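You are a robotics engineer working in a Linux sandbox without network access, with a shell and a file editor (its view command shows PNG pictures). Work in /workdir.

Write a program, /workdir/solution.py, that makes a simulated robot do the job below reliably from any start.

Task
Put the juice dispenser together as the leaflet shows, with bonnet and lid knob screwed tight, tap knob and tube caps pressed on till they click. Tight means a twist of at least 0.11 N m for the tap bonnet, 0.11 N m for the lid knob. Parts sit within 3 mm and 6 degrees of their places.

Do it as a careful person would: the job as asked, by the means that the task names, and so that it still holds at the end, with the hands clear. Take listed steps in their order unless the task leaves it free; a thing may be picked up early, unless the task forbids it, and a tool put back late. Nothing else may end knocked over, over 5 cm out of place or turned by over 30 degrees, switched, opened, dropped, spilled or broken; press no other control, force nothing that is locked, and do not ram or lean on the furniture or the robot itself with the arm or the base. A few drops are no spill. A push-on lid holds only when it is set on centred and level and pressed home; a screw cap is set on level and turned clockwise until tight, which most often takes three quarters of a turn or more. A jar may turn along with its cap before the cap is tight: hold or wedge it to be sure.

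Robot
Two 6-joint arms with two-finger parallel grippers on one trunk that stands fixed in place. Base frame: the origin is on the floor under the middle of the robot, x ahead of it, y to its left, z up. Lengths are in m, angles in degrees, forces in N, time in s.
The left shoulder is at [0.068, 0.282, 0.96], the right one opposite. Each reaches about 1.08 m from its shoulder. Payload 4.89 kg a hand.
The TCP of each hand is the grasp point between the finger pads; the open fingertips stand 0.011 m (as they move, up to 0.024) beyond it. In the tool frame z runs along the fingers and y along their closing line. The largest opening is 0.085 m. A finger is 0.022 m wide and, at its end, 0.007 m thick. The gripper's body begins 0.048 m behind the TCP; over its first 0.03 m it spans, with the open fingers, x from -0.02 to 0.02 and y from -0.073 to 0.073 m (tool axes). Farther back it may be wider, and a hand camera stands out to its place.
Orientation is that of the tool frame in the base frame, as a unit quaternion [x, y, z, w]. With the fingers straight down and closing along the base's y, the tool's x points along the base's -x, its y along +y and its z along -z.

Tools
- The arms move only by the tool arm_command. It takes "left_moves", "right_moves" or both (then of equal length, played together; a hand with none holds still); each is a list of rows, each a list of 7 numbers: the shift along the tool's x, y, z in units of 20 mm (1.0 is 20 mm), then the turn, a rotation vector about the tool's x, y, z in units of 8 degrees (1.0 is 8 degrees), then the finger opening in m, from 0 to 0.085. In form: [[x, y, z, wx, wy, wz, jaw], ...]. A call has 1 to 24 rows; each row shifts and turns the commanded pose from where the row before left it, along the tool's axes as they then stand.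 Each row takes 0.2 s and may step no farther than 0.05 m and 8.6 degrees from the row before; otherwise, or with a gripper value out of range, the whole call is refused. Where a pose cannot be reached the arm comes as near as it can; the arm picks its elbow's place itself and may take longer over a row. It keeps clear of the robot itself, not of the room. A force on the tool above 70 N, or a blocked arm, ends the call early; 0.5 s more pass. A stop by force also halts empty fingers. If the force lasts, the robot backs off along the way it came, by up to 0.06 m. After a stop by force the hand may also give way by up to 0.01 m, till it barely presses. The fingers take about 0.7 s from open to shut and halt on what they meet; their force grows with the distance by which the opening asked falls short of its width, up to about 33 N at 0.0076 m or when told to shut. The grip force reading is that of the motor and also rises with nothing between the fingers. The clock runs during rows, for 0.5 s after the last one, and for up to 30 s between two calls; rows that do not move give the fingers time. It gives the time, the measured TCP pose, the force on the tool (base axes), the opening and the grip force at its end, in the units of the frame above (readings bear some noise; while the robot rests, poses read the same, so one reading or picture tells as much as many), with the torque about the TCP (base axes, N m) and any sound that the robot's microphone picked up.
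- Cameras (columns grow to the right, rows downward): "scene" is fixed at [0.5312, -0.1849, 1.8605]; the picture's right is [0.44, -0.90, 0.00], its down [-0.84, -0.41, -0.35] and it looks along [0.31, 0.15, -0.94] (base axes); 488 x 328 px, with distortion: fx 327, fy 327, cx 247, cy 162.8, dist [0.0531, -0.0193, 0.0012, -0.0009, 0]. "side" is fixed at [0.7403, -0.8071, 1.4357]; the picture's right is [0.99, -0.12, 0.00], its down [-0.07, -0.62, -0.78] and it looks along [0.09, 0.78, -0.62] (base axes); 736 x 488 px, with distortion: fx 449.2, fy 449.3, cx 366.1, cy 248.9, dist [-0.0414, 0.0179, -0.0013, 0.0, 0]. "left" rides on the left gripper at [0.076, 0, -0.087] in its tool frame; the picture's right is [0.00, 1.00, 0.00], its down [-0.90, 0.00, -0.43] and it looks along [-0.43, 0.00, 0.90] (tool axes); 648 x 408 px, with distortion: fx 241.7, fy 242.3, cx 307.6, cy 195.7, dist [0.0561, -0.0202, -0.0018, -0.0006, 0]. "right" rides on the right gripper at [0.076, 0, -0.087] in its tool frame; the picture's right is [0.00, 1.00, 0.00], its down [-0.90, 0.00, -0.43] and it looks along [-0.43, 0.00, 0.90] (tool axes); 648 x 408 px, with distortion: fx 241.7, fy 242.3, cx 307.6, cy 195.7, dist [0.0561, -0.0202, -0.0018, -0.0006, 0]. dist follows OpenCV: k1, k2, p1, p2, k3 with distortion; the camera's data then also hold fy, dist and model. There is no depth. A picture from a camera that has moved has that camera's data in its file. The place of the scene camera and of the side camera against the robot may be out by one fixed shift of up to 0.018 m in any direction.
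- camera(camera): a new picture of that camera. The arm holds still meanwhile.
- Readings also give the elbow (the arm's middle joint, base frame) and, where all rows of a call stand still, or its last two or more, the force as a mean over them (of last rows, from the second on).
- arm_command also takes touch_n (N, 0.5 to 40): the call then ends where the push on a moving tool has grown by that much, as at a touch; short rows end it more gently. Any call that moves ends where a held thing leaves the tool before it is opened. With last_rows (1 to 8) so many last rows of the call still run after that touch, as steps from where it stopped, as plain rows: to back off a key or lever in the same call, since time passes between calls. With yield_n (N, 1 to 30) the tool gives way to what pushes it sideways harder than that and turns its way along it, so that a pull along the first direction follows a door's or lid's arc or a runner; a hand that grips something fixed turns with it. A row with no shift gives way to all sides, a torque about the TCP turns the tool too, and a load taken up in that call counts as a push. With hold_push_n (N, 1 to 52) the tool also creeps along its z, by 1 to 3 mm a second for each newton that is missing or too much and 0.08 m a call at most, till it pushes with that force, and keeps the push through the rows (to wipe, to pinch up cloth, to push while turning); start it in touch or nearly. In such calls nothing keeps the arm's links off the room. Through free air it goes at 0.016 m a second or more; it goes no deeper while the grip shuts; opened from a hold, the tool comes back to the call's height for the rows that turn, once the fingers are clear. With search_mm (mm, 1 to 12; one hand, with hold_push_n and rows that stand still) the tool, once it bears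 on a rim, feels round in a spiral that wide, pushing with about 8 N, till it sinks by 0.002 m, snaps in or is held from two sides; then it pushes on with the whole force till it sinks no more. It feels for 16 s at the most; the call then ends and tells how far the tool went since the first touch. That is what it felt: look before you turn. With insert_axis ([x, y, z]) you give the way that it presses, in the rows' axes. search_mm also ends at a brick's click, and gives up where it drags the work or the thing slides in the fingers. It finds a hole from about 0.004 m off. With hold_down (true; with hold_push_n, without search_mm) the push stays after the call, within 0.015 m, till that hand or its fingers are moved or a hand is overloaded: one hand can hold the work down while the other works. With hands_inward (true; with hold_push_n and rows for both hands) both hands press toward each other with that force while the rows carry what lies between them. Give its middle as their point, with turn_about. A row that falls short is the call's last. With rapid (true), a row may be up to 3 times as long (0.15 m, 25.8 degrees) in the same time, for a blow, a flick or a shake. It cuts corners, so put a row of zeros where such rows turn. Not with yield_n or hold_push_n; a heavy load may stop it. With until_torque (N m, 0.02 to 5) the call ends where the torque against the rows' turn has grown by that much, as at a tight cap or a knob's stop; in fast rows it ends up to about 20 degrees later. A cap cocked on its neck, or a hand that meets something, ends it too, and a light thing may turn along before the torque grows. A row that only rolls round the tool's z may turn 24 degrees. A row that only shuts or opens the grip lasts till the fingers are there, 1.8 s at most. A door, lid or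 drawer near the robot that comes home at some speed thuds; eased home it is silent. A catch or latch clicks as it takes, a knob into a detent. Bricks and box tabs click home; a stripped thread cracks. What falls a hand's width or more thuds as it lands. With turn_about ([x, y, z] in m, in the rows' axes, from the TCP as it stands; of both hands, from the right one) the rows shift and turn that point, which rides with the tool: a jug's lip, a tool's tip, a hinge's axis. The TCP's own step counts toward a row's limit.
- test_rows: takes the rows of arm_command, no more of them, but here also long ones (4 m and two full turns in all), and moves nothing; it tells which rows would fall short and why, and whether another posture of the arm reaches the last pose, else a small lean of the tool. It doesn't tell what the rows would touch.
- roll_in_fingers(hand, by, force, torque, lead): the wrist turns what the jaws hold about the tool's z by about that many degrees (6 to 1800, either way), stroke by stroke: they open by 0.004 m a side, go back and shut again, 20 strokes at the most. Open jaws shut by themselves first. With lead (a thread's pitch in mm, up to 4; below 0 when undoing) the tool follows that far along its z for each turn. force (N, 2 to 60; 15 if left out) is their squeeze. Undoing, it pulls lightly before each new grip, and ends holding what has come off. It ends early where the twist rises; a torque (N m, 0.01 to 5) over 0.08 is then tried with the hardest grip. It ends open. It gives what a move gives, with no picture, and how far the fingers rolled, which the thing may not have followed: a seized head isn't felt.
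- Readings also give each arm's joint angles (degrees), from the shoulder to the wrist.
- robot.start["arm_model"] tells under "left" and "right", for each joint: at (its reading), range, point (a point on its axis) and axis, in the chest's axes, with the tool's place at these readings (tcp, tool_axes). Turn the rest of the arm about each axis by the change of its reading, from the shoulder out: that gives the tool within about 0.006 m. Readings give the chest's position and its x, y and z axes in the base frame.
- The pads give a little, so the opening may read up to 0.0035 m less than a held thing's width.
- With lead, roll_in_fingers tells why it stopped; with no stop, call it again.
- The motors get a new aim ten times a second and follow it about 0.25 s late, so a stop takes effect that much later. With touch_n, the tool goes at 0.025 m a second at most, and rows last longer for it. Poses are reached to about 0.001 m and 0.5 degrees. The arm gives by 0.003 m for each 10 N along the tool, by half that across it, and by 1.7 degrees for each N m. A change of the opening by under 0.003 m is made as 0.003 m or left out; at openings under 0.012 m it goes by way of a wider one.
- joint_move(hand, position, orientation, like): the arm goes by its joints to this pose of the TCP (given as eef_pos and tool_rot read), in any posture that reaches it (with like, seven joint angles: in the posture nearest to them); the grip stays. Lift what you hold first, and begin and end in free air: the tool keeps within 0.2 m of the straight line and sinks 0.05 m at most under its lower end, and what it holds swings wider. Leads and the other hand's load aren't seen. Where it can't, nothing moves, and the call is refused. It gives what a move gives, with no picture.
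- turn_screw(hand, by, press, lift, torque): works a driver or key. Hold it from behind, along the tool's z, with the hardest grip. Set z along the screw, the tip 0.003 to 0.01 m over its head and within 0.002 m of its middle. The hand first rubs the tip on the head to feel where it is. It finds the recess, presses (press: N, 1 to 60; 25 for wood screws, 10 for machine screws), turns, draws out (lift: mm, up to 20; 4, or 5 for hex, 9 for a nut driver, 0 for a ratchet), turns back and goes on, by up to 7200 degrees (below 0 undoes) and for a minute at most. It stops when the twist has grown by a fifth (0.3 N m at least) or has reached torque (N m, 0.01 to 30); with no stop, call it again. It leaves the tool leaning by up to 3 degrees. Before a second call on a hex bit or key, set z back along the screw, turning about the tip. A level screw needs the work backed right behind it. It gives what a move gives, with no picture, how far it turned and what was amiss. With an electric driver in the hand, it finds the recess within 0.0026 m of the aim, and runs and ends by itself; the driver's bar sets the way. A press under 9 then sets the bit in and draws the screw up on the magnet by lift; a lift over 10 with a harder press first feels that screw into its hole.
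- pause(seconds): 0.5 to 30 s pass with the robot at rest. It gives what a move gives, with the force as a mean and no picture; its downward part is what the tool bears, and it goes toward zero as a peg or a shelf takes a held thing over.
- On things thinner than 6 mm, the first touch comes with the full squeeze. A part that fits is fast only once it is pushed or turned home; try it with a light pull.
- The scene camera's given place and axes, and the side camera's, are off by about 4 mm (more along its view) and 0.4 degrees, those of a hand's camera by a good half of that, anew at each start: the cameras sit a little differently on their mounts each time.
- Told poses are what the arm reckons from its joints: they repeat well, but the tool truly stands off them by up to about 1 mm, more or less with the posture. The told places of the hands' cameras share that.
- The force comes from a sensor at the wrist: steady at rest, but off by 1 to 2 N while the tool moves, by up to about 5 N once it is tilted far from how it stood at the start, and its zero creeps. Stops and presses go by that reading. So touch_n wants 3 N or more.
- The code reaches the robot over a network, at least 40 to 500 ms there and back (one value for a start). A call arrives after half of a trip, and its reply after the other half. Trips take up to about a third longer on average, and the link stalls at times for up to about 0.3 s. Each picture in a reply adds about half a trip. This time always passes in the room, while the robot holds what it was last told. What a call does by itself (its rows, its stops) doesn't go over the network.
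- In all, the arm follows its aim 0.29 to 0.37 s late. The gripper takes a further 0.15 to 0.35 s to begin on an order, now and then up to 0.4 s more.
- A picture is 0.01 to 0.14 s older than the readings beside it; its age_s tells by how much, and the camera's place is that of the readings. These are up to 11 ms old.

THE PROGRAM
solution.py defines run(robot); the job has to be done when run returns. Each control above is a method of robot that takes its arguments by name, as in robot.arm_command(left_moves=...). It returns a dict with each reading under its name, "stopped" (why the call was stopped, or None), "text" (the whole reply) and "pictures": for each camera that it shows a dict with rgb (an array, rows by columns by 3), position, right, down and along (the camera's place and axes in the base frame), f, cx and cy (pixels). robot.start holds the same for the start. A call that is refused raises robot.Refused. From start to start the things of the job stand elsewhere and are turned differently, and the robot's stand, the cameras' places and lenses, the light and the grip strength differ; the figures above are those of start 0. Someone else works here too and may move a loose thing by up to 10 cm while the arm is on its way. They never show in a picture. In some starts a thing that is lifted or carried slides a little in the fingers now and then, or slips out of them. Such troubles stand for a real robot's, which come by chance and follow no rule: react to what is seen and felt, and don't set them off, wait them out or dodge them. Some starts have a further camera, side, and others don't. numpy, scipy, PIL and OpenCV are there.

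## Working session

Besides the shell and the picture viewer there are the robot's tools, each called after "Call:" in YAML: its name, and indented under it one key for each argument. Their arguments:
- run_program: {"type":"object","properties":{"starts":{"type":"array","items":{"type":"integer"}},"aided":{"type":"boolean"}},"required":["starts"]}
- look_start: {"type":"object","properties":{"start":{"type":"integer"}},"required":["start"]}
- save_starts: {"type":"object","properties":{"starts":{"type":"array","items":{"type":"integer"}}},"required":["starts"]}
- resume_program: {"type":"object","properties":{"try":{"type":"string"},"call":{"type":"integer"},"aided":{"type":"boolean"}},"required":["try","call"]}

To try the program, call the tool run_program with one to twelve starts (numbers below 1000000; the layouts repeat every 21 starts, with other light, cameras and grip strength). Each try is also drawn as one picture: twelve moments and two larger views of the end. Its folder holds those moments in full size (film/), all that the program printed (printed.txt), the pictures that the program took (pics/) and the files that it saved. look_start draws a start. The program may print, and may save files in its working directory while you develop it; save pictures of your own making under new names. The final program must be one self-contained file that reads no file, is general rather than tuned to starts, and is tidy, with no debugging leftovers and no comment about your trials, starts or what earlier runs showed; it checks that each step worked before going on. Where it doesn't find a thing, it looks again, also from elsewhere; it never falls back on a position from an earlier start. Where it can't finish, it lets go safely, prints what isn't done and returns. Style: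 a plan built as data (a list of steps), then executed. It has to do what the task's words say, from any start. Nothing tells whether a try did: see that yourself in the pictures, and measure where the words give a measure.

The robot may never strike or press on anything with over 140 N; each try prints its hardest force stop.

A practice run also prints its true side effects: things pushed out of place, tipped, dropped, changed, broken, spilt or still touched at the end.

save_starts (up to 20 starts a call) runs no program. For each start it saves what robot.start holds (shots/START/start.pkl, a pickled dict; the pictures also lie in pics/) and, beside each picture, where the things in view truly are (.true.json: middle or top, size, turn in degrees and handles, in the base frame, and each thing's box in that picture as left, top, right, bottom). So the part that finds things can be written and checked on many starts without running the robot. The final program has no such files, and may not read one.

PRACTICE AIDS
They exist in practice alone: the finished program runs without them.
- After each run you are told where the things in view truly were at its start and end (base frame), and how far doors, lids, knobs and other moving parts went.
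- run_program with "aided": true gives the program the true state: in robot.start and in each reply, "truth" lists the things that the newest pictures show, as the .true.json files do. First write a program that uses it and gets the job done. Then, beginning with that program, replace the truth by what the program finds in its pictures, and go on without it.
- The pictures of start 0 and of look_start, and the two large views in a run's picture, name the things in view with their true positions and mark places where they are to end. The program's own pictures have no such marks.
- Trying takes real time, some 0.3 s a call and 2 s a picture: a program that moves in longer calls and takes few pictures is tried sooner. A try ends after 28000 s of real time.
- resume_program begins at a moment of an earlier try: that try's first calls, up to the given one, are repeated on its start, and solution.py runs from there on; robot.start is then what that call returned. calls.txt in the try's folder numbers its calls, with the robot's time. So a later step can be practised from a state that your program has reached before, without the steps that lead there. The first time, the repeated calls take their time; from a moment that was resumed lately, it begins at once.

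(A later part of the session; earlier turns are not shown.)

```bash
cd /workdir && ls && wc -l src/* && cat build.sh
```

```text
__pycache__
build.sh
bundle.py
crop.py
dev.py
ed.py
fd1.py
fh.py
fitdim.py
geo.py
lay.py
lg.sh
lib0.py
mkmed.py
mock.py
mont.py
ortho.py
pics
pk.py
plan.py
rp.py
runs
shots
show.py
slips.py
solution.py
src
src_025
src_027
src_029
src_old
start0
t1.py
t10.py
t11.py
t12.py
t13.py
t14.py
t15.py
t16.py
t17.py
t18.py
t19.py
t2.py
t20.py
t21.py
t22.py
t23.py
t24.py
t25.py
t26.py
t27.py
t3.py
t4.py
t5.py
t6.py
t7.py
t8.py
t9.py
t9b.py
v
yaw.py
   180 src/a_core.py
   196 src/b_shapes.py
   280 src/c_vision.py
   197 src/c_wfind.py
   268 src/d_motion.py
   114 src/e_grasps.py
   291 src/f_plan.py
   245 src/g_eyes.py
   352 src/h_job.py
    19 src/x_dev.py
    46 src/y_data.py
    15 src/y_drop.py
   113 src/y_exp.py
     9 src/y_hand.py
    19 src/y_ring.py
    18 src/y_servo.py
    98 src/z_log.py
    18 src/z_run.py
  2478 total
#!/bin/bash
# usage: build.sh [extra dev files...]
cd /workdir; cat src/[a-w]_*.py > solution.py; for f in "$@"; do cat src/$f.py >> solution.py; done; python3 -m py_compile solution.py
```

```bash
cd /workdir && cat src/a_core.py src/b_shapes.py
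```

```text
"""Assembles the juice dispenser as its leaflet shows.

Lengths are in metres and angles in degrees; the shapes of the parts alone are given in millimetres.
"""
import re
from contextlib import contextmanager
from copy import copy
from dataclasses import dataclass, replace
from functools import cache, cached_property
from itertools import chain, combinations, compress, islice, product

import cv2
import numpy as np
from scipy.ndimage import maximum_filter1d
from scipy.spatial.transform import Rotation

MM = 0.001
UP = np.array([0.0, 0.0, 1.0])
TABLE_Z = 0.74
TABLE_HALF = np.array([0.35, 0.665])


class Trouble(Exception):
    """A step did not go as it should."""


# ---------------------------------------------------------------- poses

def rot(vector):
    """Rotation matrix of a rotation vector in degrees."""
    return Rotation.from_rotvec(np.array(vector, float), degrees=True).as_matrix()


def rotvec(matrix):
    return Rotation.from_matrix(matrix).as_rotvec(degrees=True)


def wrap(angle, period=360.0):
    return (angle + period / 2) % period - period / 2


def bearing(vector):
    return float(np.degrees(np.arctan2(vector[1], vector[0])))


def heading(angle):
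    return np.array([np.cos(np.radians(angle)), np.sin(np.radians(angle)), 0.0])


def norm(vector, axis=-1):
    return np.linalg.norm(vector, axis=axis)


class Pose:
    """A rigid transform; `@` chains it with another or applies it to points."""

    def __init__(self, p=(0.0, 0.0, 0.0), R=None):
        self.p = np.array(p, float)
        self.R = np.eye(3) if R is None else R

    def __matmul__(self, other):
        if isinstance(other, Pose):
            return Pose(self @ other.p, self.R @ other.R)
        return np.asarray(other, float) @ self.R.T + self.p

    def inv(self):
        return Pose(-self.p @ self.R, self.R.T)

    def shifted(self, shift):
        return Pose(self.p + shift, self.R)

    def raised(self, height):
        return self.shifted(height * UP)

    def turned(self, angle, centre=None):
        """Turned about the vertical through `centre`."""
        centre = self.p if centre is None else centre
        turn = rot(angle * UP)
        return Pose(centre + turn @ (self.p - centre), turn @ self.R)

    @property
    def yaw(self):
        return bearing((self.R[0, 0] + self.R[1, 1], self.R[1, 0] - self.R[0, 1]))

    @property
    def tilt(self):
        return float(np.degrees(np.arccos(np.clip(self.R[2, 2], -1, 1))))


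def upright(x, y, z, yaw=0.0):
    return Pose((x, y, z), rot(yaw * UP))


DOWN = np.diag([-1.0, 1.0, -1.0])


def tool_rot(yaw, lean=0.0):
    """Fingers down, the camera looking toward `yaw`, the fingers leaning that way by `lean`."""
    return rot(yaw * UP) @ rot((0, -lean, 0)) @ DOWN


def tool_yaw(pose):
    return Pose(R=pose.R @ DOWN).yaw


def between(a, b, step, turn, long_way=False):
    """Poses from a (left out) to b. The turn about the vertical is kept apart, so a load stays level."""
    yaw_a, yaw_b = tool_yaw(a), tool_yaw(b)
    spin = wrap(yaw_b - yaw_a)
    if long_way:
        spin -= 360 * np.sign(spin)
    lean_a, lean_b = rot(-yaw_a * UP) @ a.R, rot(-yaw_b * UP) @ b.R
    swing = rotvec(lean_b @ lean_a.T)
    count = int(max(1, np.ceil(norm(b.p - a.p) / step), np.ceil(np.hypot(spin, norm(swing)) / turn)))
    t = np.arange(1, count + 1)[:, None] / count
    turns = rot((yaw_a + t * spin) * UP) @ rot(t * swing) @ lean_a
    return [Pose(p, R) for p, R in zip(a.p + t * (b.p - a.p), turns)]


# ---------------------------------------------------------------- the arms' build

UPPER_ARM, FOREARM, WRIST_LINK, WRIST_OFFSET, TOOL_LENGTH = 0.425, 0.392, 0.1, 0.134, 0.242
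OPEN = 0.085
CAMERA = (0.076, 0.0, -0.087)
STILL = (0, 0, 0, 0, 0, 0)


def arm_base(side):
    return np.array([0.06, 0.42 * side, 0.96])


def posture(side, poses):
    """Inverse kinematics with the elbow up.

    Gives for each pose the reach to spare, the last two joint angles and balls (x, y, z, radius) round the links.
    """
    p, R = np.array([q.p for q in poses]), np.array([q.R for q in poses])
    base, z = arm_base(side), R[:, :, 2]
    wrist = p - TOOL_LENGTH * z - base
    radius = np.maximum(norm(wrist[:, :2]), 0.2)
    phi = np.arctan2(wrist[:, 1], wrist[:, 0]) + side * np.arcsin(WRIST_OFFSET / radius)
    out = np.c_[np.cos(phi), np.sin(phi), 0 * phi]
    across = np.cross(UP, out)
    link = np.cross(z, across)
    bend = np.degrees(np.arctan2(norm(link), -side * (z * across).sum(1)))
    link /= np.maximum(norm(link), 1e-6)[:, None]
    roll = np.degrees(np.arctan2((np.cross(link, R[:, :, 0]) * z).sum(1), -(link * R[:, :, 0]).sum(1)))
    inner = wrist - WRIST_LINK * link
    ahead, above = (inner * out).sum(1), inner[:, 2]
    span = np.hypot(ahead, above)
    cosine = (UPPER_ARM ** 2 + span ** 2 - FOREARM ** 2) / (2 * UPPER_ARM * span)
    lift = np.arctan2(above, ahead) + np.arccos(np.clip(cosine, -1, 1))
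    elbow = UPPER_ARM * (np.cos(lift)[:, None] * out + np.sin(lift)[:, None] * UP)
    fore = inner + side * 0.127 * across
    links = [(wrist, 0.055), ((wrist + inner) / 2, 0.048), (inner, 0.055), (inner - 0.02 * link, 0.055),
             ((inner + fore) / 2, 0.048), (fore + side * 0.01 * across, 0.058), (elbow, 0.075),
             (elbow - side * 0.13 * across, 0.075)]
    links += [(fore + t * (elbow - fore), 0.047) for t in np.linspace(0.15, 0.85, 6)]
    balls = np.stack([np.c_[base + at, np.full(len(p), r)] for at, r in links], 1)
    return UPPER_ARM + FOREARM - span, bend, roll, balls


def tip_reach(opening):
    """How far the fingertips stand beyond the TCP."""
    return np.sqrt(0.0575 ** 2 - (opening / 2 - 0.0057) ** 2) - 0.033


def hand_balls(opening):
    """Balls (x, y, z, radius) round the hand, the block on its back and its camera, in the tool frame."""
    w, tip = opening / 2 / MM, tip_reach(opening) / MM
    quarter = [(7.5, w + 3.5, tip - 4, 4), (7.5, w + 3.5, tip - 15, 4), (7.5, w + 3.5, tip - 28, 4),
               (2, w + 9, tip - 18, 6), (2, w + 10, tip - 33, 8), (8, w + 25.5, tip - 51, 7.5),
               (12, w + 7.5, tip - 44.5, 8), (8, (w + 85) / 2, (tip - 120) / 2, 8),
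               (7, 60, -70, 9), (7, 60, -85, 9), (6, 40, -80, 14), (10, 18, -88, 20), (27, 8, -92, 11)]
    balls = [(a * x, b * y, z, r) for x, y, z, r in quarter for a in (-1, 1) for b in (-1, 1)]
    balls += [(-49, y, z, 7) for y, z in [*product((-11, 11), (-89, -102, -115)), (0, -89)]]
    balls += [(0, 0, -118, 41), (0, 0, -150, 43), (0, 0, -190, 45), (81, 0, -98, 32), (52, 0, -120, 22)]
    return np.array(balls, float) * MM


# ---------------------------------------------------------------- the parts' shapes

@dataclass
class Solid:
    """An upright cylinder, cone or box in a part's frame (mm): hollow if it has a wall, open below if a mouth."""
    z0: float
    z1: float
    r: float = 0.0
    half: tuple = (0.0, 0.0)
    at: tuple = (0.0, 0.0)
    wall: float = 0.0
    taper: float = 0.0
    mouth: float = 0.0
    edges: str = "top foot side"
    opaque: bool = True

    def radius(self, z):
        return self.r - self.taper * np.clip((self.z1 - z) / (self.z1 - self.z0), 0, 1)

    def distance(self, points):
        """Signed distance of points in the part's frame (m)."""
        q = np.abs(points[..., :2] / MM - self.at) - self.half
        flat = norm(np.maximum(q, 0)) + np.minimum(q.max(-1), 0) - self.radius(points[..., 2] / MM)
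        if self.wall:
            flat = np.maximum(flat, -flat - self.wall)
        high = np.abs(points[..., 2] / MM - (self.z0 + self.z1) / 2) - (self.z1 - self.z0) / 2
        return (np.hypot(np.maximum(flat, 0), np.maximum(high, 0)) + np.minimum(np.maximum(flat, high), 0)) * MM

    def rim(self, z, inset=0.0):
        """Points with tangents along a level outline."""
        if self.r:
            count = int(np.clip(self.r * 0.8 + 16, 12, 72)) // 4 * 4
            a = (np.arange(count) + 0.5) * 2 * np.pi / count
            out = np.c_[np.cos(a), np.sin(a)]
            flat, tangent = (self.radius(z) - inset) * out, out[:, ::-1] * (-1, 1)
        else:
            corners = np.array([(1, 1), (-1, 1), (-1, -1), (1, -1)]) * np.subtract(self.half, inset)
            sides = [(a, b, int(np.clip(length / 3, 0, 20))) for a, b, length in
                     zip(corners, np.roll(corners, -1, 0), 2 * self.half)]
            flat = np.vstack([np.linspace(a, b, n + 2)[1:-1] for a, b, n in sides])
            tangent = np.vstack([np.tile((b - a) / norm(b - a), (n, 1)) for a, b, n in sides])
        return np.c_[flat + self.at, np.full(len(flat), z), tangent, np.zeros(len(flat))]

    def flanks(self, eye):
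        """Points with tangents along the upright outlines that an eye (mm) sees."""
        heights = np.linspace(self.z0, self.z1, 2 + int(np.clip((self.z1 - self.z0) / 4, 2, 10)))[1:-1]
        if not self.r:
            feet = np.array(list(product((-1, 1), repeat=2))) * self.half + self.at
            return np.array([[*foot, z, *UP] for foot in feet for z in heights])
        slope, to_eye = self.taper / (self.z1 - self.z0), eye[:2] - self.at
        cosine = (self.r + slope * (eye[2] - self.z1)) / max(norm(to_eye), 1e-6)
        ways = [heading(bearing(to_eye) + sign * np.degrees(np.arccos(np.clip(cosine, -1, 1)))) for sign in (-1, 1)]
        points = [[*(self.at + self.radius(z) * way[:2]), z, *(UP + slope * way)] for way in ways for z in heights]
        return np.array(points)[:len(points) if abs(cosine) < 1 else 0]

    def brow(self, eye):
        """What an eye (mm) sees of a rounded top rim: the stretch that faces away from it."""
        rim = self.rim(self.z1)
        return rim[((rim[:, :2] - self.at) * (rim[:, :2] - eye[:2])).sum(1) > 0]

    def outline(self, eye):
        makers = {"top": lambda: self.rim(self.z1), "brow": lambda: self.brow(eye / MM), "foot": lambda: self.rim(self.z0),
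                  "bore": lambda: self.rim(self.z1, self.wall), "side": lambda: self.flanks(eye / MM)}
        mouth = self.rim(self.z0, self.r - self.mouth) if self.mouth else np.zeros((0, 6))
        return np.vstack([mouth] + [makers[edge]() for edge in self.edges.split()])


def tube(radius):
    return [Solid(2, 112, radius, wall=3.2, edges="top bore foot side"), Solid(0, 2, radius, taper=1.5, edges="foot"),
            Solid(1, 108, radius - 2, edges="")]


# Each frame lies in the middle of the part's foot (stand and tank: on the tank's axis), x toward the front.
SHAPES = {
    "stand": [Solid(0.5, 11.5, half=(127.5, 84.3), at=(43.4, 0), edges="top foot"),
              Solid(11.5, 16.6, half=(31.4, 53.5), at=(130, 0), wall=2.5, edges="top bore"),
              Solid(11.5, 105, 57.8, edges="side"), Solid(105, 112, 81, edges=""),
              Solid(112, 126, 81, wall=5.4, edges="top bore")],
    "pan": [Solid(0, 19.8, half=(27.9, 49.9), wall=2.8, edges="top bore foot side"),
            Solid(0, 4, half=(27, 49), edges="")],
    "grate": [Solid(12, 15.7, half=(24.3, 46), edges="top foot"),
              Solid(15.7, 30.8, half=(10.8, 1.2), at=(0, 44.7), edges="top side"),
              Solid(15.7, 30.8, half=(10.8, 1.2), at=(0, -44.7), edges="top side"),
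              Solid(0, 12, half=(24, 1.2), at=(0, 44.7), edges="foot"),
              Solid(0, 12, half=(24, 1.2), at=(0, -44.7), edges="foot")],
    "tank": [Solid(0.8, 134.8, 74.9, wall=3.7, edges="top bore foot", opaque=False),
             Solid(4, 25.7, 23.6, at=(0, -34), wall=3.3, edges="top bore"),
             Solid(4, 25.7, 19.6, at=(0, 36), wall=3.3, edges="top bore"),
             Solid(11.7, 45.7, 14.9, at=(125, 0), wall=4.5, edges="top bore foot side"),
             Solid(15, 30, half=(18, 7), at=(93, 0), edges="")],
    "plunger": [Solid(0.5, 24, 10), Solid(24, 57.3, 2.9, edges="top side")],
    "bonnet": [Solid(0, 15.9, 20, wall=16.6, mouth=15.2, edges="top bore foot side")],
    "tap knob": [Solid(0, 10.5, 8.7, mouth=3.3, edges="foot side"), Solid(10.5, 16, 12.5, taper=3.8, edges="side"),
                 Solid(16, 23.8, 12.4, edges="brow side"), Solid(23.8, 25.7, 11.1, edges="top", opaque=False)],
    "ice tube": tube(19.9),
    "infuser": tube(15.9),
    "ice cap": [Solid(0, 14.4, 23.3, mouth=20.3)],
    "infuser cap": [Solid(0, 14.4, 19.3, mouth=16.3)],
    "lid": [Solid(8, 11.5, 76.6, edges="top"), Solid(0, 8, 70, edges=""), Solid(12, 25.7, 13.9),
            Solid(25.7, 37.8, 2.7, edges="top side")],
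    "lid knob": [Solid(0, 16.6, 11, mouth=3.3, edges="foot side"), Solid(16.6, 26.8, 16.8)],
    "leaflet": [Solid(-3, 0, half=(150, 212), at=(150, 0), edges="top")],
}
BODY = ("stand", "tank")
# The other ways in which a part can lie on the table, as turns from upright.
ON_SIDE, ON_END, ON_HEAD = (0, 90, 0), (90, 0, 0), (0, 180, 0)
TUMBLES = {"pan": [ON_SIDE, ON_END, ON_HEAD], "grate": [ON_SIDE, ON_END, ON_HEAD], "plunger": [ON_SIDE],
           "tap knob": [(0, 78, 0), (0, 98, 0), ON_HEAD], "lid knob": [(0, 72, 0), (0, 96, 0), ON_HEAD],
           "lid": [], "stand": [], "tank": []}


def is_round(name):
    return all(solid.r and solid.at == (0, 0) for solid in SHAPES[name])


def turnable(name, pose):
    """Whether turning the part about the vertical makes any difference."""
    return not is_round(name) or 20 < pose.tilt < 160


@cache
def hull(name):
    """Points along all rims of a part."""
    rims = [solid.rim(z)[:, :3] for solid in SHAPES[name] for z in (solid.z0, solid.z1)]
    corners = [(*solid.at + np.multiply(solid.half, signs), z) for solid in SHAPES[name]
               for signs in product((-1, 1), repeat=2) for z in (solid.z0, solid.z1)]
    return np.unique(np.vstack([rim[::1 + len(rim) // 20] for rim in rims] + corners), axis=0) * MM


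def middle(name):
    """The point halfway up a part's axis."""
    return hull(name)[:, 2].max() / 2 * UP


def end_for_end(name):
    """The turn that puts a part on its head."""
    return Pose(2 * middle(name), rot(ON_HEAD))


def heights(name, pose):
    """Of the part's lowest and highest point."""
    z = (pose @ hull(name))[:, 2]
    return z.min(), z.max()


def grounded(name, pose):
    return pose.raised(TABLE_Z - heights(name, pose)[0])


def resting(name, R):
    """The pose of a part, turned by R, that lies on the level of the origin with its middle above it."""
    pose = Pose(-R @ middle(name), R)
    return pose.raised(-heights(name, pose)[0]) if pose.tilt > 0.1 else Pose(R=R)


def rests(name):
    return [resting(name, rot(turn)) for turn in [(0, 0, 0), *TUMBLES.get(name, [ON_SIDE, ON_HEAD])]]


def distance_to(name, pose, points):
    local = pose.inv() @ points
    return np.min([solid.distance(local) for solid in SHAPES[name]], 0)


@cache
def extent(name):
    """How far the part reaches from its frame's origin."""
    return max(np.hypot(norm(np.abs(solid.at) + solid.half) + solid.r, solid.z1) for solid in SHAPES[name]) * MM


@cache
def own_balls(name):
    """Balls round a part, in its own frame."""
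    balls = [[*point / MM, 0] for point in hull(name)]
    for solid in SHAPES[name]:
        size = np.array([solid.half[0] + solid.r, solid.half[1] + solid.r, (solid.z1 - solid.z0) / 2])
        radius = np.clip(size.min(), 4, 12)
        inner = np.maximum(size - radius, 0)
        for z in np.linspace(-inner[2], inner[2], 1 + int(np.ceil(inner[2] / 12))):
            count = 1 + int(np.ceil(inner[:2].max() / 4))
            for a in np.linspace(0, 360, count, endpoint=False) if solid.r else ():
                balls.append([*(solid.at + inner[0] * heading(a)[:2]), z + solid.z0 + size[2], radius])
            for i, j in product((-1, 0, 1), repeat=2) if not solid.r else ():
                balls.append([*(solid.at + inner[:2] * (i, j)), z + solid.z0 + size[2], radius])
    return np.unique(np.array(balls), axis=0) * MM


def balls_round(name, pose):
    return np.c_[pose @ own_balls(name)[:, :3], own_balls(name)[:, 3]]


def gap_between(name, pose, other, other_pose):
    balls = balls_round(name, pose)
    return (distance_to(other, other_pose, balls[:, :3]) - balls[:, 3]).min()
```

```bash
cd /workdir && cat src/c_vision.py src/c_wfind.py
```

```text
# ---------------------------------------------------------------- pictures

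# Straight stretches of the open hand's outline as its camera sees them (tool frame, mm; mirrored in y).
HAND_OUTLINE = np.array([
    [(-10.2, 42.39, 6.05), (-9.45, 41.96, -25.44)], [(6.97, 42.31, 10.21), (-4.01, 41.66, 8.74)],
    [(10.33, 48.49, 8.54), (10.85, 43.19, 7.7)], [(8.5, 54.77, -10.58), (8.94, 54.5, -21.56)],
    [(9.71, 66.33, -35.83), (8.58, 61.38, -32.87)], [(13.7, 71.47, -46.45), (13.67, 71.95, -42.85)],
    [(18.02, 30.29, -48.12), (18.0, 24.22, -55.21)], [(11.77, 4.05, -49.98), (12.63, 10.2, -49.53)],
    [(11.51, 2.39, -50.64), (13.79, -2.22, -52.54)]])


def hand_shadow(opening):
    """The border of what the left half of the hand hides from its camera (tool frame)."""
    w, tip = opening / 2 / MM, tip_reach(opening) / MM
    return np.array([(13, 72, -72), (11, w + 34, tip - 49), (10, w + 23, tip - 45), (9, w + 14, tip - 20),
                     (11.5, w + 8, tip - 8), (11.5, w + 8, tip), (11.5, w - 0.5, tip), (-11, w - 0.5, tip),
                     (-11, w - 1, tip - 38), (-12, max(w - 5, 0), tip - 47), (22, min(w, 18), -50), (22, 0, -50),
                     (0, 0, -85), (0, 72, -85)]) * MM


class View:
    """A picture with its camera. A hand's picture comes with the hand's pose and opening, and with
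    the correction of the camera's told place on it."""

    def __init__(self, picture, tool=None, opening=OPEN, mount=Pose()):
        told = Pose(picture["position"], np.array([picture[k] for k in ("right", "down", "along")], float).T)
        self.pose, self.tool, self.opening = told @ mount, tool, opening
        self.focal = np.array([picture["f"], picture.get("fy", picture["f"])])
        self.centre = np.array([picture["cx"], picture["cy"]])
        self.dist = np.array(picture.get("dist", np.zeros(5)), float)
        self.rgb = cv2.GaussianBlur(np.asarray(picture["rgb"], np.float32)[:, :, :3], (0, 0), 0.6)
        self.clear = np.zeros(self.rgb.shape[:2], np.uint8)
        self.clear[3:-3, 3:-3] = 1
        for sign in (-1, 1) if tool else ():
            cv2.fillPoly(self.clear, [self.project(tool @ (hand_shadow(opening) * (1, sign, 1))).astype(np.int32)], 0)

    @cached_property
    def grain(self):
        grain = edge_grain(self.rgb, 0.05)
        return cv2.GaussianBlur(grain, (0, 0), 0.6) - 0.7 * cv2.GaussianBlur(grain, (0, 0), 2.5)

    @cached_property
    def level(self):
        return np.log(np.median(self.rgb[::4, ::4], (0, 1)) + 10).mean()

    def from_hand(self):
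        """The same view in the hand's frame."""
        view = copy(self)
        view.pose, view.tool = self.tool.inv() @ self.pose, Pose()
        return view

    def project(self, points):
        """Pixels of points in the base frame; far outside the picture for what is not before the lens."""
        local = (points - self.pose.p) @ self.pose.R
        depth = np.maximum(local[..., 2], 1e-3)
        x, y = local[..., 0] / depth, local[..., 1] / depth
        r2 = np.minimum(x * x + y * y, 3.0)
        k1, k2, p1, p2, k3 = self.dist
        radial = 1 + r2 * (k1 + r2 * (k2 + r2 * k3))
        xy = np.stack([x * radial + 2 * p1 * x * y + p2 * (r2 + 2 * x * x),
                       y * radial + p1 * (r2 + 2 * y * y) + 2 * p2 * x * y], -1)
        return np.clip(xy * self.focal + self.centre, -2000, 2000)

    def sample(self, image, pixels, how=cv2.INTER_LINEAR):
        grid = pixels.astype(np.float32).reshape(-1, pixels.shape[-2], 2)
        return cv2.remap(image, grid, None, how).reshape(pixels.shape[:-1] + image.shape[2:])

    def sees(self, pixels):
        return self.sample(self.clear, pixels, cv2.INTER_NEAREST) > 0

    def hide(self, balls):
        """Leaves out what these balls (x, y, z, radius) cover."""
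        radii = self.focal[0] * balls[:, 3] / ((balls[:, :3] - self.pose.p) @ self.pose.R[:, 2])
        for pixel, radius in zip(self.project(balls[:, :3]), radii):
            cv2.circle(self.clear, pixel.astype(int).tolist(), int(np.clip(radius, 0, 1000)), 0, -1)

    def likeness(self, other, points):
        """How much the edges round these points are as in another view of that camera. None if they are hidden."""
        patch = np.zeros_like(self.clear)
        cv2.fillConvexPoly(patch, cv2.convexHull(self.project(points).astype(np.int32)), 1)
        patch = cv2.dilate(patch, np.ones((9, 9)))
        shown = patch & self.clear & other.clear > 0
        a, b = self.grain[shown].ravel(), other.grain[shown].ravel()
        return float(a @ b / norm(a) / norm(b)) if shown.sum() > 0.6 * patch.sum() else None

    def trace(self, outline):
        """Pixels and unit normals of outline points (x, y, z and a tangent)."""
        pixels = self.project(outline[:, :3])
        along = self.project(outline[:, :3] + 1e-4 * outline[:, 3:]) - pixels
        return pixels, along[:, ::-1] * (-1, 1) / np.maximum(norm(along), 1e-9)[:, None]

    def edges(self, pixels, normals, spread):
        """For each pixel: how far along its normal the likeliest edge lies, and how clear that edge is (0 to 1)."""
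        steps = np.arange(-3 * spread - 1, 3 * spread + 1.01, 0.25)
        across = pixels[:, None] + steps[:, None] * normals[:, None]
        along = normals[:, None, ::-1] * (-1, 1)
        colours = np.mean([self.sample(self.rgb, across + k * along, cv2.INTER_CUBIC) for k in (-1.2, 0, 1.2)], 0)
        slope = norm(colours[:, 4:] - colours[:, :-4]) / (colours.mean((1, 2)) + 25)[:, None]
        before, here, after, steps = slope[:, :-2], slope[:, 1:-1], slope[:, 2:], steps[3:-3]
        merit = (here >= before) * (here > after) * np.sqrt(here) * np.exp(-0.5 * (steps / spread) ** 2)
        best = np.arange(len(pixels)), merit.argmax(1)
        before, here, after = before[best], here[best], after[best]
        offset = steps[best[1]] + np.clip(0.125 * (before - after) / np.minimum(before - 2 * here + after, -1e-9), -1, 1)
        return offset, (merit[best] > 0) * here ** 2 / (here ** 2 + 0.07 ** 2)


def edge_grain(rgb, faint):
    """For each pixel: the direction across its edge as (cos 2a, sin 2a), shorter where the edge is faint."""
    dx, dy = (cv2.Sobel(rgb, cv2.CV_32F, *order, scale=0.125) for order in ((1, 0), (0, 1)))
    xx, yy, xy = (dx * dx).sum(2), (dy * dy).sum(2), (dx * dy).sum(2)
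    floor = (faint * (cv2.blur(rgb.mean(2), (7, 7)) + 25)) ** 2
    return np.stack([xx - yy, 2 * xy], -1) / (xx + yy + floor)[..., None]


def doubled(directions):
    x, y = directions[..., 0], directions[..., 1]
    return np.stack([x * x - y * y, 2 * x * y], -1)


def placed(pose, outline):
    return np.c_[pose @ outline[:, :3], outline[:, 3:] @ pose.R.T]


def whole_outline(name, pose, eye):
    outline = np.vstack([solid.outline(pose.inv() @ eye) for solid in SHAPES[name]])
    return outline * (MM, MM, MM, 1, 1, 1)


def unhidden(points, eye, things):
    """Which points no thing ({name: pose}) hides from the eye."""
    way = (eye - points) / norm(eye - points)[:, None]
    steps = np.r_[1:30:1.5, 30:300:4] * MM
    rays = points[:, None] + way[:, None] * steps[steps < norm(eye - points).min(), None]
    clear = np.ones(len(points), bool)
    for name, pose in things.items():
        near = norm(rays - pose.p) < extent(name)
        if name != "leaflet" and near.any():
            local = pose.inv() @ rays[near]
            near[near] = np.min([solid.distance(local) for solid in SHAPES[name] if solid.opaque], 0) < -0.3 * MM
            clear &= ~near.any(1)
    return clear


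def seen_outline(name, pose, view, others):
    """The points of a part's outline that the view shows, in the part's frame."""
    outline = whole_outline(name, pose, view.pose.p)
    points = pose @ outline[:, :3]
    shown = view.sees(view.project(points))
    if view.tool:
        shown |= (np.abs(view.tool.inv() @ points) < (0.03, view.opening / 2 - MM, 0.03)).all(1)
    if shown.any():
        shown[shown] = unhidden(points[shown], view.pose.p, {**others, name: pose})
    return outline[shown]


def nudged(pose, change):
    return Pose(pose.p + change[:3] * MM, rot(change[3:]) @ pose.R)


def fit_outline(pose, sights, freedom, spreads=(2.0, 1.4, 1.0, 0.8, 0.7)):
    """Moves a pose till its outlines, as (view, outline) pairs, lie on edges in the pictures.

    `freedom` tells how far it may shift (mm) and turn about the base's axes. Gives the pose and
    how well the pictures bear it out (0 to 1).
    """
    change, support = np.zeros(6), []
    for spread in spreads:
        stiffness = np.diag(1 / (np.square(freedom) + 1e-8))
        pull, now, support = -stiffness @ change, nudged(pose, change), []
        for view, outline in sights:
            world = placed(now, outline)
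            pixels, normals = view.trace(world)
            offset, clearness = view.edges(pixels, normals, spread)
            moved = view.project(world[:, :3] + 0.1 * MM * np.eye(3)[:, None]) - pixels
            shift = 10 * (moved * normals).sum(2).T
            slopes = np.c_[shift, np.radians(np.cross((world[:, :3] - now.p) / MM, shift))]
            weight = clearness / (1 + (offset / (0.6 * spread)) ** 2)
            stiffness += slopes.T @ (slopes * weight[:, None])
            pull += slopes.T @ (weight * offset)
            support.append(clearness * np.exp(-0.5 * (offset / 0.9) ** 2))
        change += np.linalg.solve(stiffness, pull)
    return nudged(pose, change), float(np.concatenate(support).mean())


def shift_grid(reach, step):
    """Shifts out to `reach` (x, y, z), all in mm."""
    return np.array(list(product(*[np.arange(-(r // step), r // step + 1) * step for r in reach]))) * MM


def turn_grid(reach, steps):
    """Rotation vectors out to `reach` (x, y, z), in these steps."""
    return list(product(*[np.arange(-(r // step), r // step + 1) * step for r, step in zip(reach, steps)]))


def best_match(pose, sights, shifts, turns=((0, 0, 0),)):
    """Of these shifts and turns of a pose, the one whose outlines follow the pictures' edges best."""
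    poses = [Pose(pose.p, rot(turn) @ pose.R) for turn in turns]
    scores = np.zeros((len(poses), len(shifts)))
    for (k, turned), (view, outline) in product(enumerate(poses), sights):
        world = placed(turned, outline)
        for some in np.array_split(world, 1 + len(world) * len(shifts) // 200000):
            grain = view.sample(view.grain, view.project(some[:, :3] + shifts[:, None]))
            scores[k] += np.einsum("ijk,jk->i", grain, doubled(view.trace(some)[1]))
    k, j = np.unravel_index(scores.argmax(), scores.shape)
    return poses[k].shifted(shifts[j])


def refit(pose, sights, freedom, shifts, turns):
    """Fits a pose from where it is or, if that is clearly better, from the best of these shifts and turns."""
    near, far = (fit_outline(guess, sights, freedom, (1.4, 1.0, 0.8, 0.7))
                 for guess in (pose, best_match(pose, sights, shifts, turns)))
    return far if far[1] > near[1] + 0.08 else near


def camera_mount(pictures, tool):
    """How a hand's camera sits off its told place, judged by where the open hand shows in its pictures.

    `tool` is the hand's pose at the last of them.
    """
    view = View({**pictures[-1], "rgb": np.mean([picture["rgb"] for picture in pictures], 0)})
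    stretches = np.vstack([HAND_OUTLINE, HAND_OUTLINE * (1, -1, 1)]) * MM
    outline = np.array([[*point, *(b - a) / norm(b - a)] for a, b in stretches for point in np.linspace(a, b, 8)])
    sights = [(view, placed(view.pose.inv() @ tool, outline))]
    pose = best_match(view.pose, sights, shift_grid((5, 5, 10), 0.7) @ view.pose.R.T)
    return fit_outline(pose, sights, (5, 5, 5, 0.35, 0.35, 0.35))[0].inv() @ view.pose


def yellowness(view, points):
    """How yellow the view shows the points, and which of them it shows."""
    pixels = view.project(points)
    return np.log(view.sample(view.rgb, pixels) + 25) @ (0.5, 0.5, -1), view.sees(pixels)


def level_grid(half, cell):
    return np.stack(np.meshgrid(*[np.arange(-h, h, cell) for h in half], [0], indexing="ij"), -1)[:, :, 0]


def find_table(views):
    """The table top's pose: where, before the robot, its outline has wood inside and none outside."""
    cell, size = 0.01, 80
    grid = level_grid((0.25 + size * cell, 0.45 + size * cell), cell) + (0.9, 0, TABLE_Z)
    slope = np.zeros(grid.shape[:2] + (2,), np.float32)
    for view in views:
        yellow, seen = yellowness(view, grid)
        rise = np.stack(np.gradient(cv2.GaussianBlur(yellow, (0, 0), 1.0)), -1)
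        slope += np.tanh(rise / 0.08) * cv2.erode(np.uint8(seen), np.ones((7, 7)))[..., None]
    found = []
    for yaw in range(-30, 31):
        stamp = np.zeros((2 * size + 1, 2 * size + 1, 2), np.float32)
        corners = TABLE_HALF * [(1, 1), (-1, 1), (-1, -1), (1, -1)] @ rot(yaw * UP)[:2, :2].T
        for a, b in zip(corners, np.roll(corners, -1, 0)):
            i, j = np.round(np.linspace(a, b, round(norm(b - a) / cell)) / cell).astype(int).T + size
            np.add.at(stamp, (i, j), (b - a)[::-1] * (-1, 1) / norm(b - a))
        _, score, _, (j, i) = cv2.minMaxLoc(cv2.matchTemplate(slope, stamp, cv2.TM_CCORR))
        found.append((score, *grid[i + size, j + size], yaw))
    return upright(*max(found)[1:])


def find_leaflet(views, table):
    """The leaflet's pose: where no view shows wood on its board, while wood shows before and beside it."""
    cell, rest = 0.01, Pose((0, 0, 0.005), rot((0, -56, 0)))
    grid = table @ level_grid(TABLE_HALF, cell)
    across = np.linspace(-0.23, 0.23, 24)
    yaws = np.arange(-44, 45, 2)
    scores = np.zeros((len(yaws), *grid.shape[:2]))
    usual = [np.percentile(yellow[seen], 60) for yellow, seen in (yellowness(view, grid) for view in views)]
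    for up in (-0.02, 0.02, 0.06, 0.12, 0.18, 0.24):
        row = rest @ np.c_[0 * across + up, across, 0 * across]
        yellow, seen = np.array([yellowness(view, grid + max(row[0, 2], 0) * UP) for view in views]).swapaxes(0, 1)
        wood = (seen * (yellow > np.reshape(usual, (-1, 1, 1)) - 0.2)).sum(0) / (seen.sum(0) + 0.1)
        weights = np.where(np.abs(across) > SHAPES["leaflet"][0].half[1] * MM, 1, -np.sign(up))
        for score, yaw in zip(scores, yaws):
            stamp = np.zeros((61, 61))
            np.add.at(stamp, tuple(np.round(row @ rot(yaw * UP)[:2].T / cell).astype(int).T + 30), weights)
            score += cv2.filter2D(wood, -1, stamp, borderType=cv2.BORDER_CONSTANT)
    has_room = (np.abs(table.inv() @ grid)[..., :2] < TABLE_HALF - 0.14).all(-1)
    k, i, j = np.unravel_index(np.where(has_room, scores, -np.inf).argmax(), scores.shape)
    return upright(*grid[i, j], table.yaw + yaws[k]) @ rest


# ---------------------------------------------------------------- finding things

# For each part, the lowest and highest (red - green, blue - green, brightness) of its top, in logarithms.
TINTS = {
    "tap knob": ((0.5, -0.5, -0.8), (1.6, 0.1, 0.6)),
    "ice cap": ((-1.2, 0.2, -0.8), (-0.25, 0.9, 0.7)),
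    "infuser cap": ((-1.1, -1.4, -0.8), (-0.3, -0.45, 0.6)),
    "lid knob": ((-0.45, -0.5, -3.0), (0.25, 0.25, -0.4)),
    "ice tube": ((-0.45, -0.9, -3.5), (0.5, 0.2, -1.1)),
    "infuser": ((-0.1, -0.45, -0.8), (0.15, 0.1, 0.4)),
    "pan": ((-0.12, -0.15, -0.6), (0.08, 0.15, 0.4)),
    "bonnet": ((-0.1, -0.27, -0.4), (0.1, 0.1, 1.2)),
    "plunger": ((-0.08, -0.2, 0.2), (0.1, 0.1, 1.2)),
}
CELL, BORDER = 0.002, 100


def tint_match(name, pose, views, others):
    """How well the part's colour suits it (0 to 1)."""
    if name not in TINTS or name == "ice tube" and pose.tilt > 30:
        return 1.0
    solid = max(SHAPES[name], key=lambda s: s.r + s.half[0])
    height = solid.z1 - (solid.z1 - solid.z0) * pose.tilt / 180
    spots = pose @ (solid.rim(height, 0.45 * (solid.r + solid.half[0]))[:, :3] * MM)
    tints = []
    for view in views:
        pixels = view.project(spots)
        shown = view.sees(pixels) & unhidden(spots, view.pose.p, others)
        if shown.mean() > 0.5:
            red, green, blue = np.log(np.median(view.sample(view.rgb, pixels)[shown], 0) + 10)
            tints.append((red - green, blue - green, (red + green + blue) / 3 - view.level))
    if not tints:
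        return 0.5
    tint = np.median(tints, 0)
    leeway = (0.08, 0.12, 0.25 if pose.tilt < 3 else 0.6)
    return float(np.exp(-0.5 * norm((tint - np.clip(tint, *TINTS[name])) / leeway) ** 2))


def level_outline(name, pose):
    """What shows from straight above of a part's more or less level edges."""
    eye = 0.6 * UP
    outline = placed(pose, whole_outline(name, pose, eye))
    return outline[(np.abs(outline[:, 5]) < 0.6) & unhidden(outline[:, :3], eye, {name: pose})]


def propped(name, rest, most):
    """A rest, and the same tilted by up to that angle as if propped on something."""
    half = np.abs((hull(name) - middle(name)) @ rest.R.T).max(0)
    about_y, about_x = (np.linspace(-most, most, 1 + 2 * round(np.radians(most) * h / 0.007)) for h in half[:2])
    about_y, about_x = about_y * (len(about_y) > 1), about_x * (len(about_x) > 1 and not is_round(name))
    turns = {(abs(x), abs(y) if rest.tilt % 180 < 1 else y, 0) for x in about_x for y in about_y}
    return [resting(name, rot(turn) @ rest.R) for turn in sorted(turns)]


def settled(name, pose):
    """The pose lying plainly on the table if it is near that. A round part's y axis is made level."""
    centre = pose @ middle(name)
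    if is_round(name):
        R = rot(bearing(pose.R[:, 2]) * UP) @ rot((0, pose.tilt, 0))
        pose = Pose(centre - R @ middle(name), R)
    for rest, half_turn in product(rests(name), (0, 180)):
        turn = Pose(R=pose.R @ rot(half_turn * UP) @ rest.R.T)
        plain = upright(*centre[:2], TABLE_Z, turn.yaw) @ rest
        if turn.tilt < 12 and heights(name, pose)[1] < heights(name, plain)[1] + 0.006:
            return plain
    return pose


@dataclass
class Find:
    """A pose of a part, how well the pictures bear it out (0 to 1), and how much speaks for it in all."""
    pose: Pose
    merit: float
    evidence: float


class Chart:
    """Edges that several views agree on, in level planes over a patch of the table.

    What the `known` things ({name: pose}) cover is left out. Colours count only in views from `overhead`.
    """

    def __init__(self, views, room, frame, half, known, overhead=True):
        self.views, self.room, self.frame, self.known, self.overhead = views, room, frame, known, overhead
        self.axes = [np.arange(-h, h, CELL) for h in half]
        self.shape = len(self.axes[1]), len(self.axes[0])
        self.planes = {}

    def colour_blind(self):
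        """The same chart for a polished part, which may mirror any colour."""
        chart = copy(self)
        chart.overhead = False
        return chart

    @cached_property
    def covers(self):
        """For each view and pixel: how high the tallest known thing is that shows there."""
        covers = [np.zeros(view.clear.shape, np.float32) for view in self.views]
        bodies = [pose @ (np.vstack([solid.rim(solid.z0), solid.rim(solid.z1)])[:, :3] * MM)
                  for name, pose in self.known.items() for solid in SHAPES[name] if solid.opaque]
        for body, (view, cover) in product(sorted(bodies, key=lambda b: b[:, 2].max()), zip(self.views, covers)):
            cv2.fillConvexPoly(cover, cv2.convexHull(view.project(body).astype(np.int32)), body[:, 2].max())
        return [cv2.dilate(cover, np.ones((3, 3))) for cover in covers]

    def plane(self, level):
        if level not in self.planes:
            grid = self.frame @ np.stack(np.meshgrid(*self.axes, [level * 2 * CELL]), -1)[:, :, 0]
            total, weights = 0.0, 0.15
            for view, cover in zip(self.views, self.covers):
                pixels = view.project(grid)
                shown = view.sees(pixels) & (view.sample(cover, pixels, cv2.INTER_NEAREST) < grid[..., 2] + 0.006)
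                steep = np.maximum((view.pose.p[2] - grid[..., 2]) / norm(grid - view.pose.p), 0) ** 3
                weight = (steep * cv2.erode(shown.astype(np.uint8), np.ones((3, 3))))[..., None]
                total, weights = total + weight * edge_grain(view.sample(view.rgb, pixels), 0.04), weights + weight
            self.planes[level] = [np.pad(np.float32(total / weights)[..., k], BORDER) for k in (0, 1)]
        return self.planes[level]

    def response(self, outline, corner=(0, 0), shape=None):
        """How well an outline (chart's axes) is borne out with its origin at each cell, or at those of a window."""
        height, width = shape or self.shape
        score = np.zeros((height, width), np.float32)
        cells = np.round(outline[:, :3] / CELL / (1, 1, 2)).astype(int) + (corner[1] + BORDER, corner[0] + BORDER, 0)
        for (column, row, level), weights in zip(cells, -doubled(outline[:, 3:]) / len(outline)):
            for plane, weight in zip(self.plane(level), weights):
                cv2.scaleAdd(plane[row:row + height, column:column + width], weight, score, score)
        return score

    def peaks(self, outlines):
        """The cells over the table where one of the outlines fits, the best first: (cell, place, which outline)."""
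        best, which = np.full(self.shape, -1.0, np.float32), np.zeros(self.shape, int)
        for k, outline in enumerate(outlines):
            score = self.response(outline)
            which[score > best] = k
            best = np.maximum(best, score)
        cells = np.argwhere(best == cv2.dilate(best, np.ones((9, 9))))
        for row, column in cells[np.argsort(-best[tuple(cells.T)])[:300]]:
            place = self.frame @ Pose((self.axes[0][column], self.axes[1][row], 0))
            if self.room.holds(place.p):
                yield (row, column), place, which[row, column]

    def candidates(self, name, ways):
        """Free poses of a part that lies in one of these ways, turned anyhow, the likeliest first."""
        options = []
        for way in ways:
            outline = level_outline(name, way)
            circles = np.abs((outline[:, :2] * outline[:, 3:5]).sum(1)) < 1e-6
            if circles.mean() > 0.2 and way.tilt % 180 < 1:
                options.append((way, outline[circles]))
                continue
            for yaw in np.linspace(0, 360, int(norm(outline[:, :2]).max() / MM * 1.3), endpoint=False):
                turn = upright(0, 0, 0, yaw)
                options.append((turn @ way, placed(turn, outline[::1 + len(outline) // 60])))
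        for cell, place, k in self.peaks([outline for _, outline in options]):
            pose = options[k][0]
            if name in BODY:
                pose = max((upright(0, 0, 0, yaw) for yaw in np.arange(0, 360, 1.5)),
                           key=lambda turn: self.response(placed(turn, outline[~circles]), cell, (1, 1)))
            if self.frame.p[2] > TABLE_Z + 0.1 or self.room.fits(name, place @ pose):
                yield place @ pose

    def nearest_views(self, pose):
        views = [view for view in self.views if view.sees(view.project(pose.p[None]))[0]]
        return sorted(views, key=lambda view: norm(view.pose.p - pose.p))[:4]

    def tint(self, name, pose, others):
        return tint_match(name, pose, self.nearest_views(pose), others) if self.overhead else 1.0

    def judge(self, name, pose, rise=0.0, tilt=0.0):
        """Fits a pose to the views nearest to it, letting it rise (mm) and tilt by about that much."""
        sights = self.room.sights(name, pose, self.nearest_views(pose))
        if not sights:
            return Find(pose, 0.0, 0.0)
        pose, support = fit_outline(pose, sights, (4, 4, rise, tilt, tilt, 4 * turnable(name, pose)))
        shown = max(len(outline) / len(whole_outline(name, pose, view.pose.p)) for view, outline in sights)
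        merit = support * min(1.0, 2.5 * shown) * (0.3 + 0.7 * self.tint(name, pose, self.room.without(name)))
        return Find(pose, merit, (merit - 0.3) * sum(len(outline) for _, outline in sights))

    def standing(self, name):
        """The best find of a part that stands upright on the table."""
        poses = list(islice(self.candidates(name, [Pose()]), 8))
        if name in self.room.hosts.values():
            last = self.room.things[name]
            sights = self.room.sights(name, last, self.nearest_views(last))
            poses.append(best_match(last, sights, shift_grid((110, 110, 0), 2.5)))
        return max((self.judge(name, pose) for pose in poses or [self.frame]), key=lambda find: find.merit)

    def lying(self, name, floors, tilt):
        """Finds of a part that lies anyhow on one of these floors, the best first."""
        finds = []
        for rest, floor in product(rests(name), floors):
            ways = [way.raised(floor) for way in propped(name, rest, tilt)]
            poses = (pose for pose in self.candidates(name, ways) if self.tint(name, pose, {}) > 0.1)
            finds += [self.judge(name, pose, 2, 3) for pose in islice(poses, 4)]
        finds = [find for find in finds if heights(name, find.pose)[0] > TABLE_Z - 0.005]
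        return sorted(finds, key=lambda find: -find.evidence)
```

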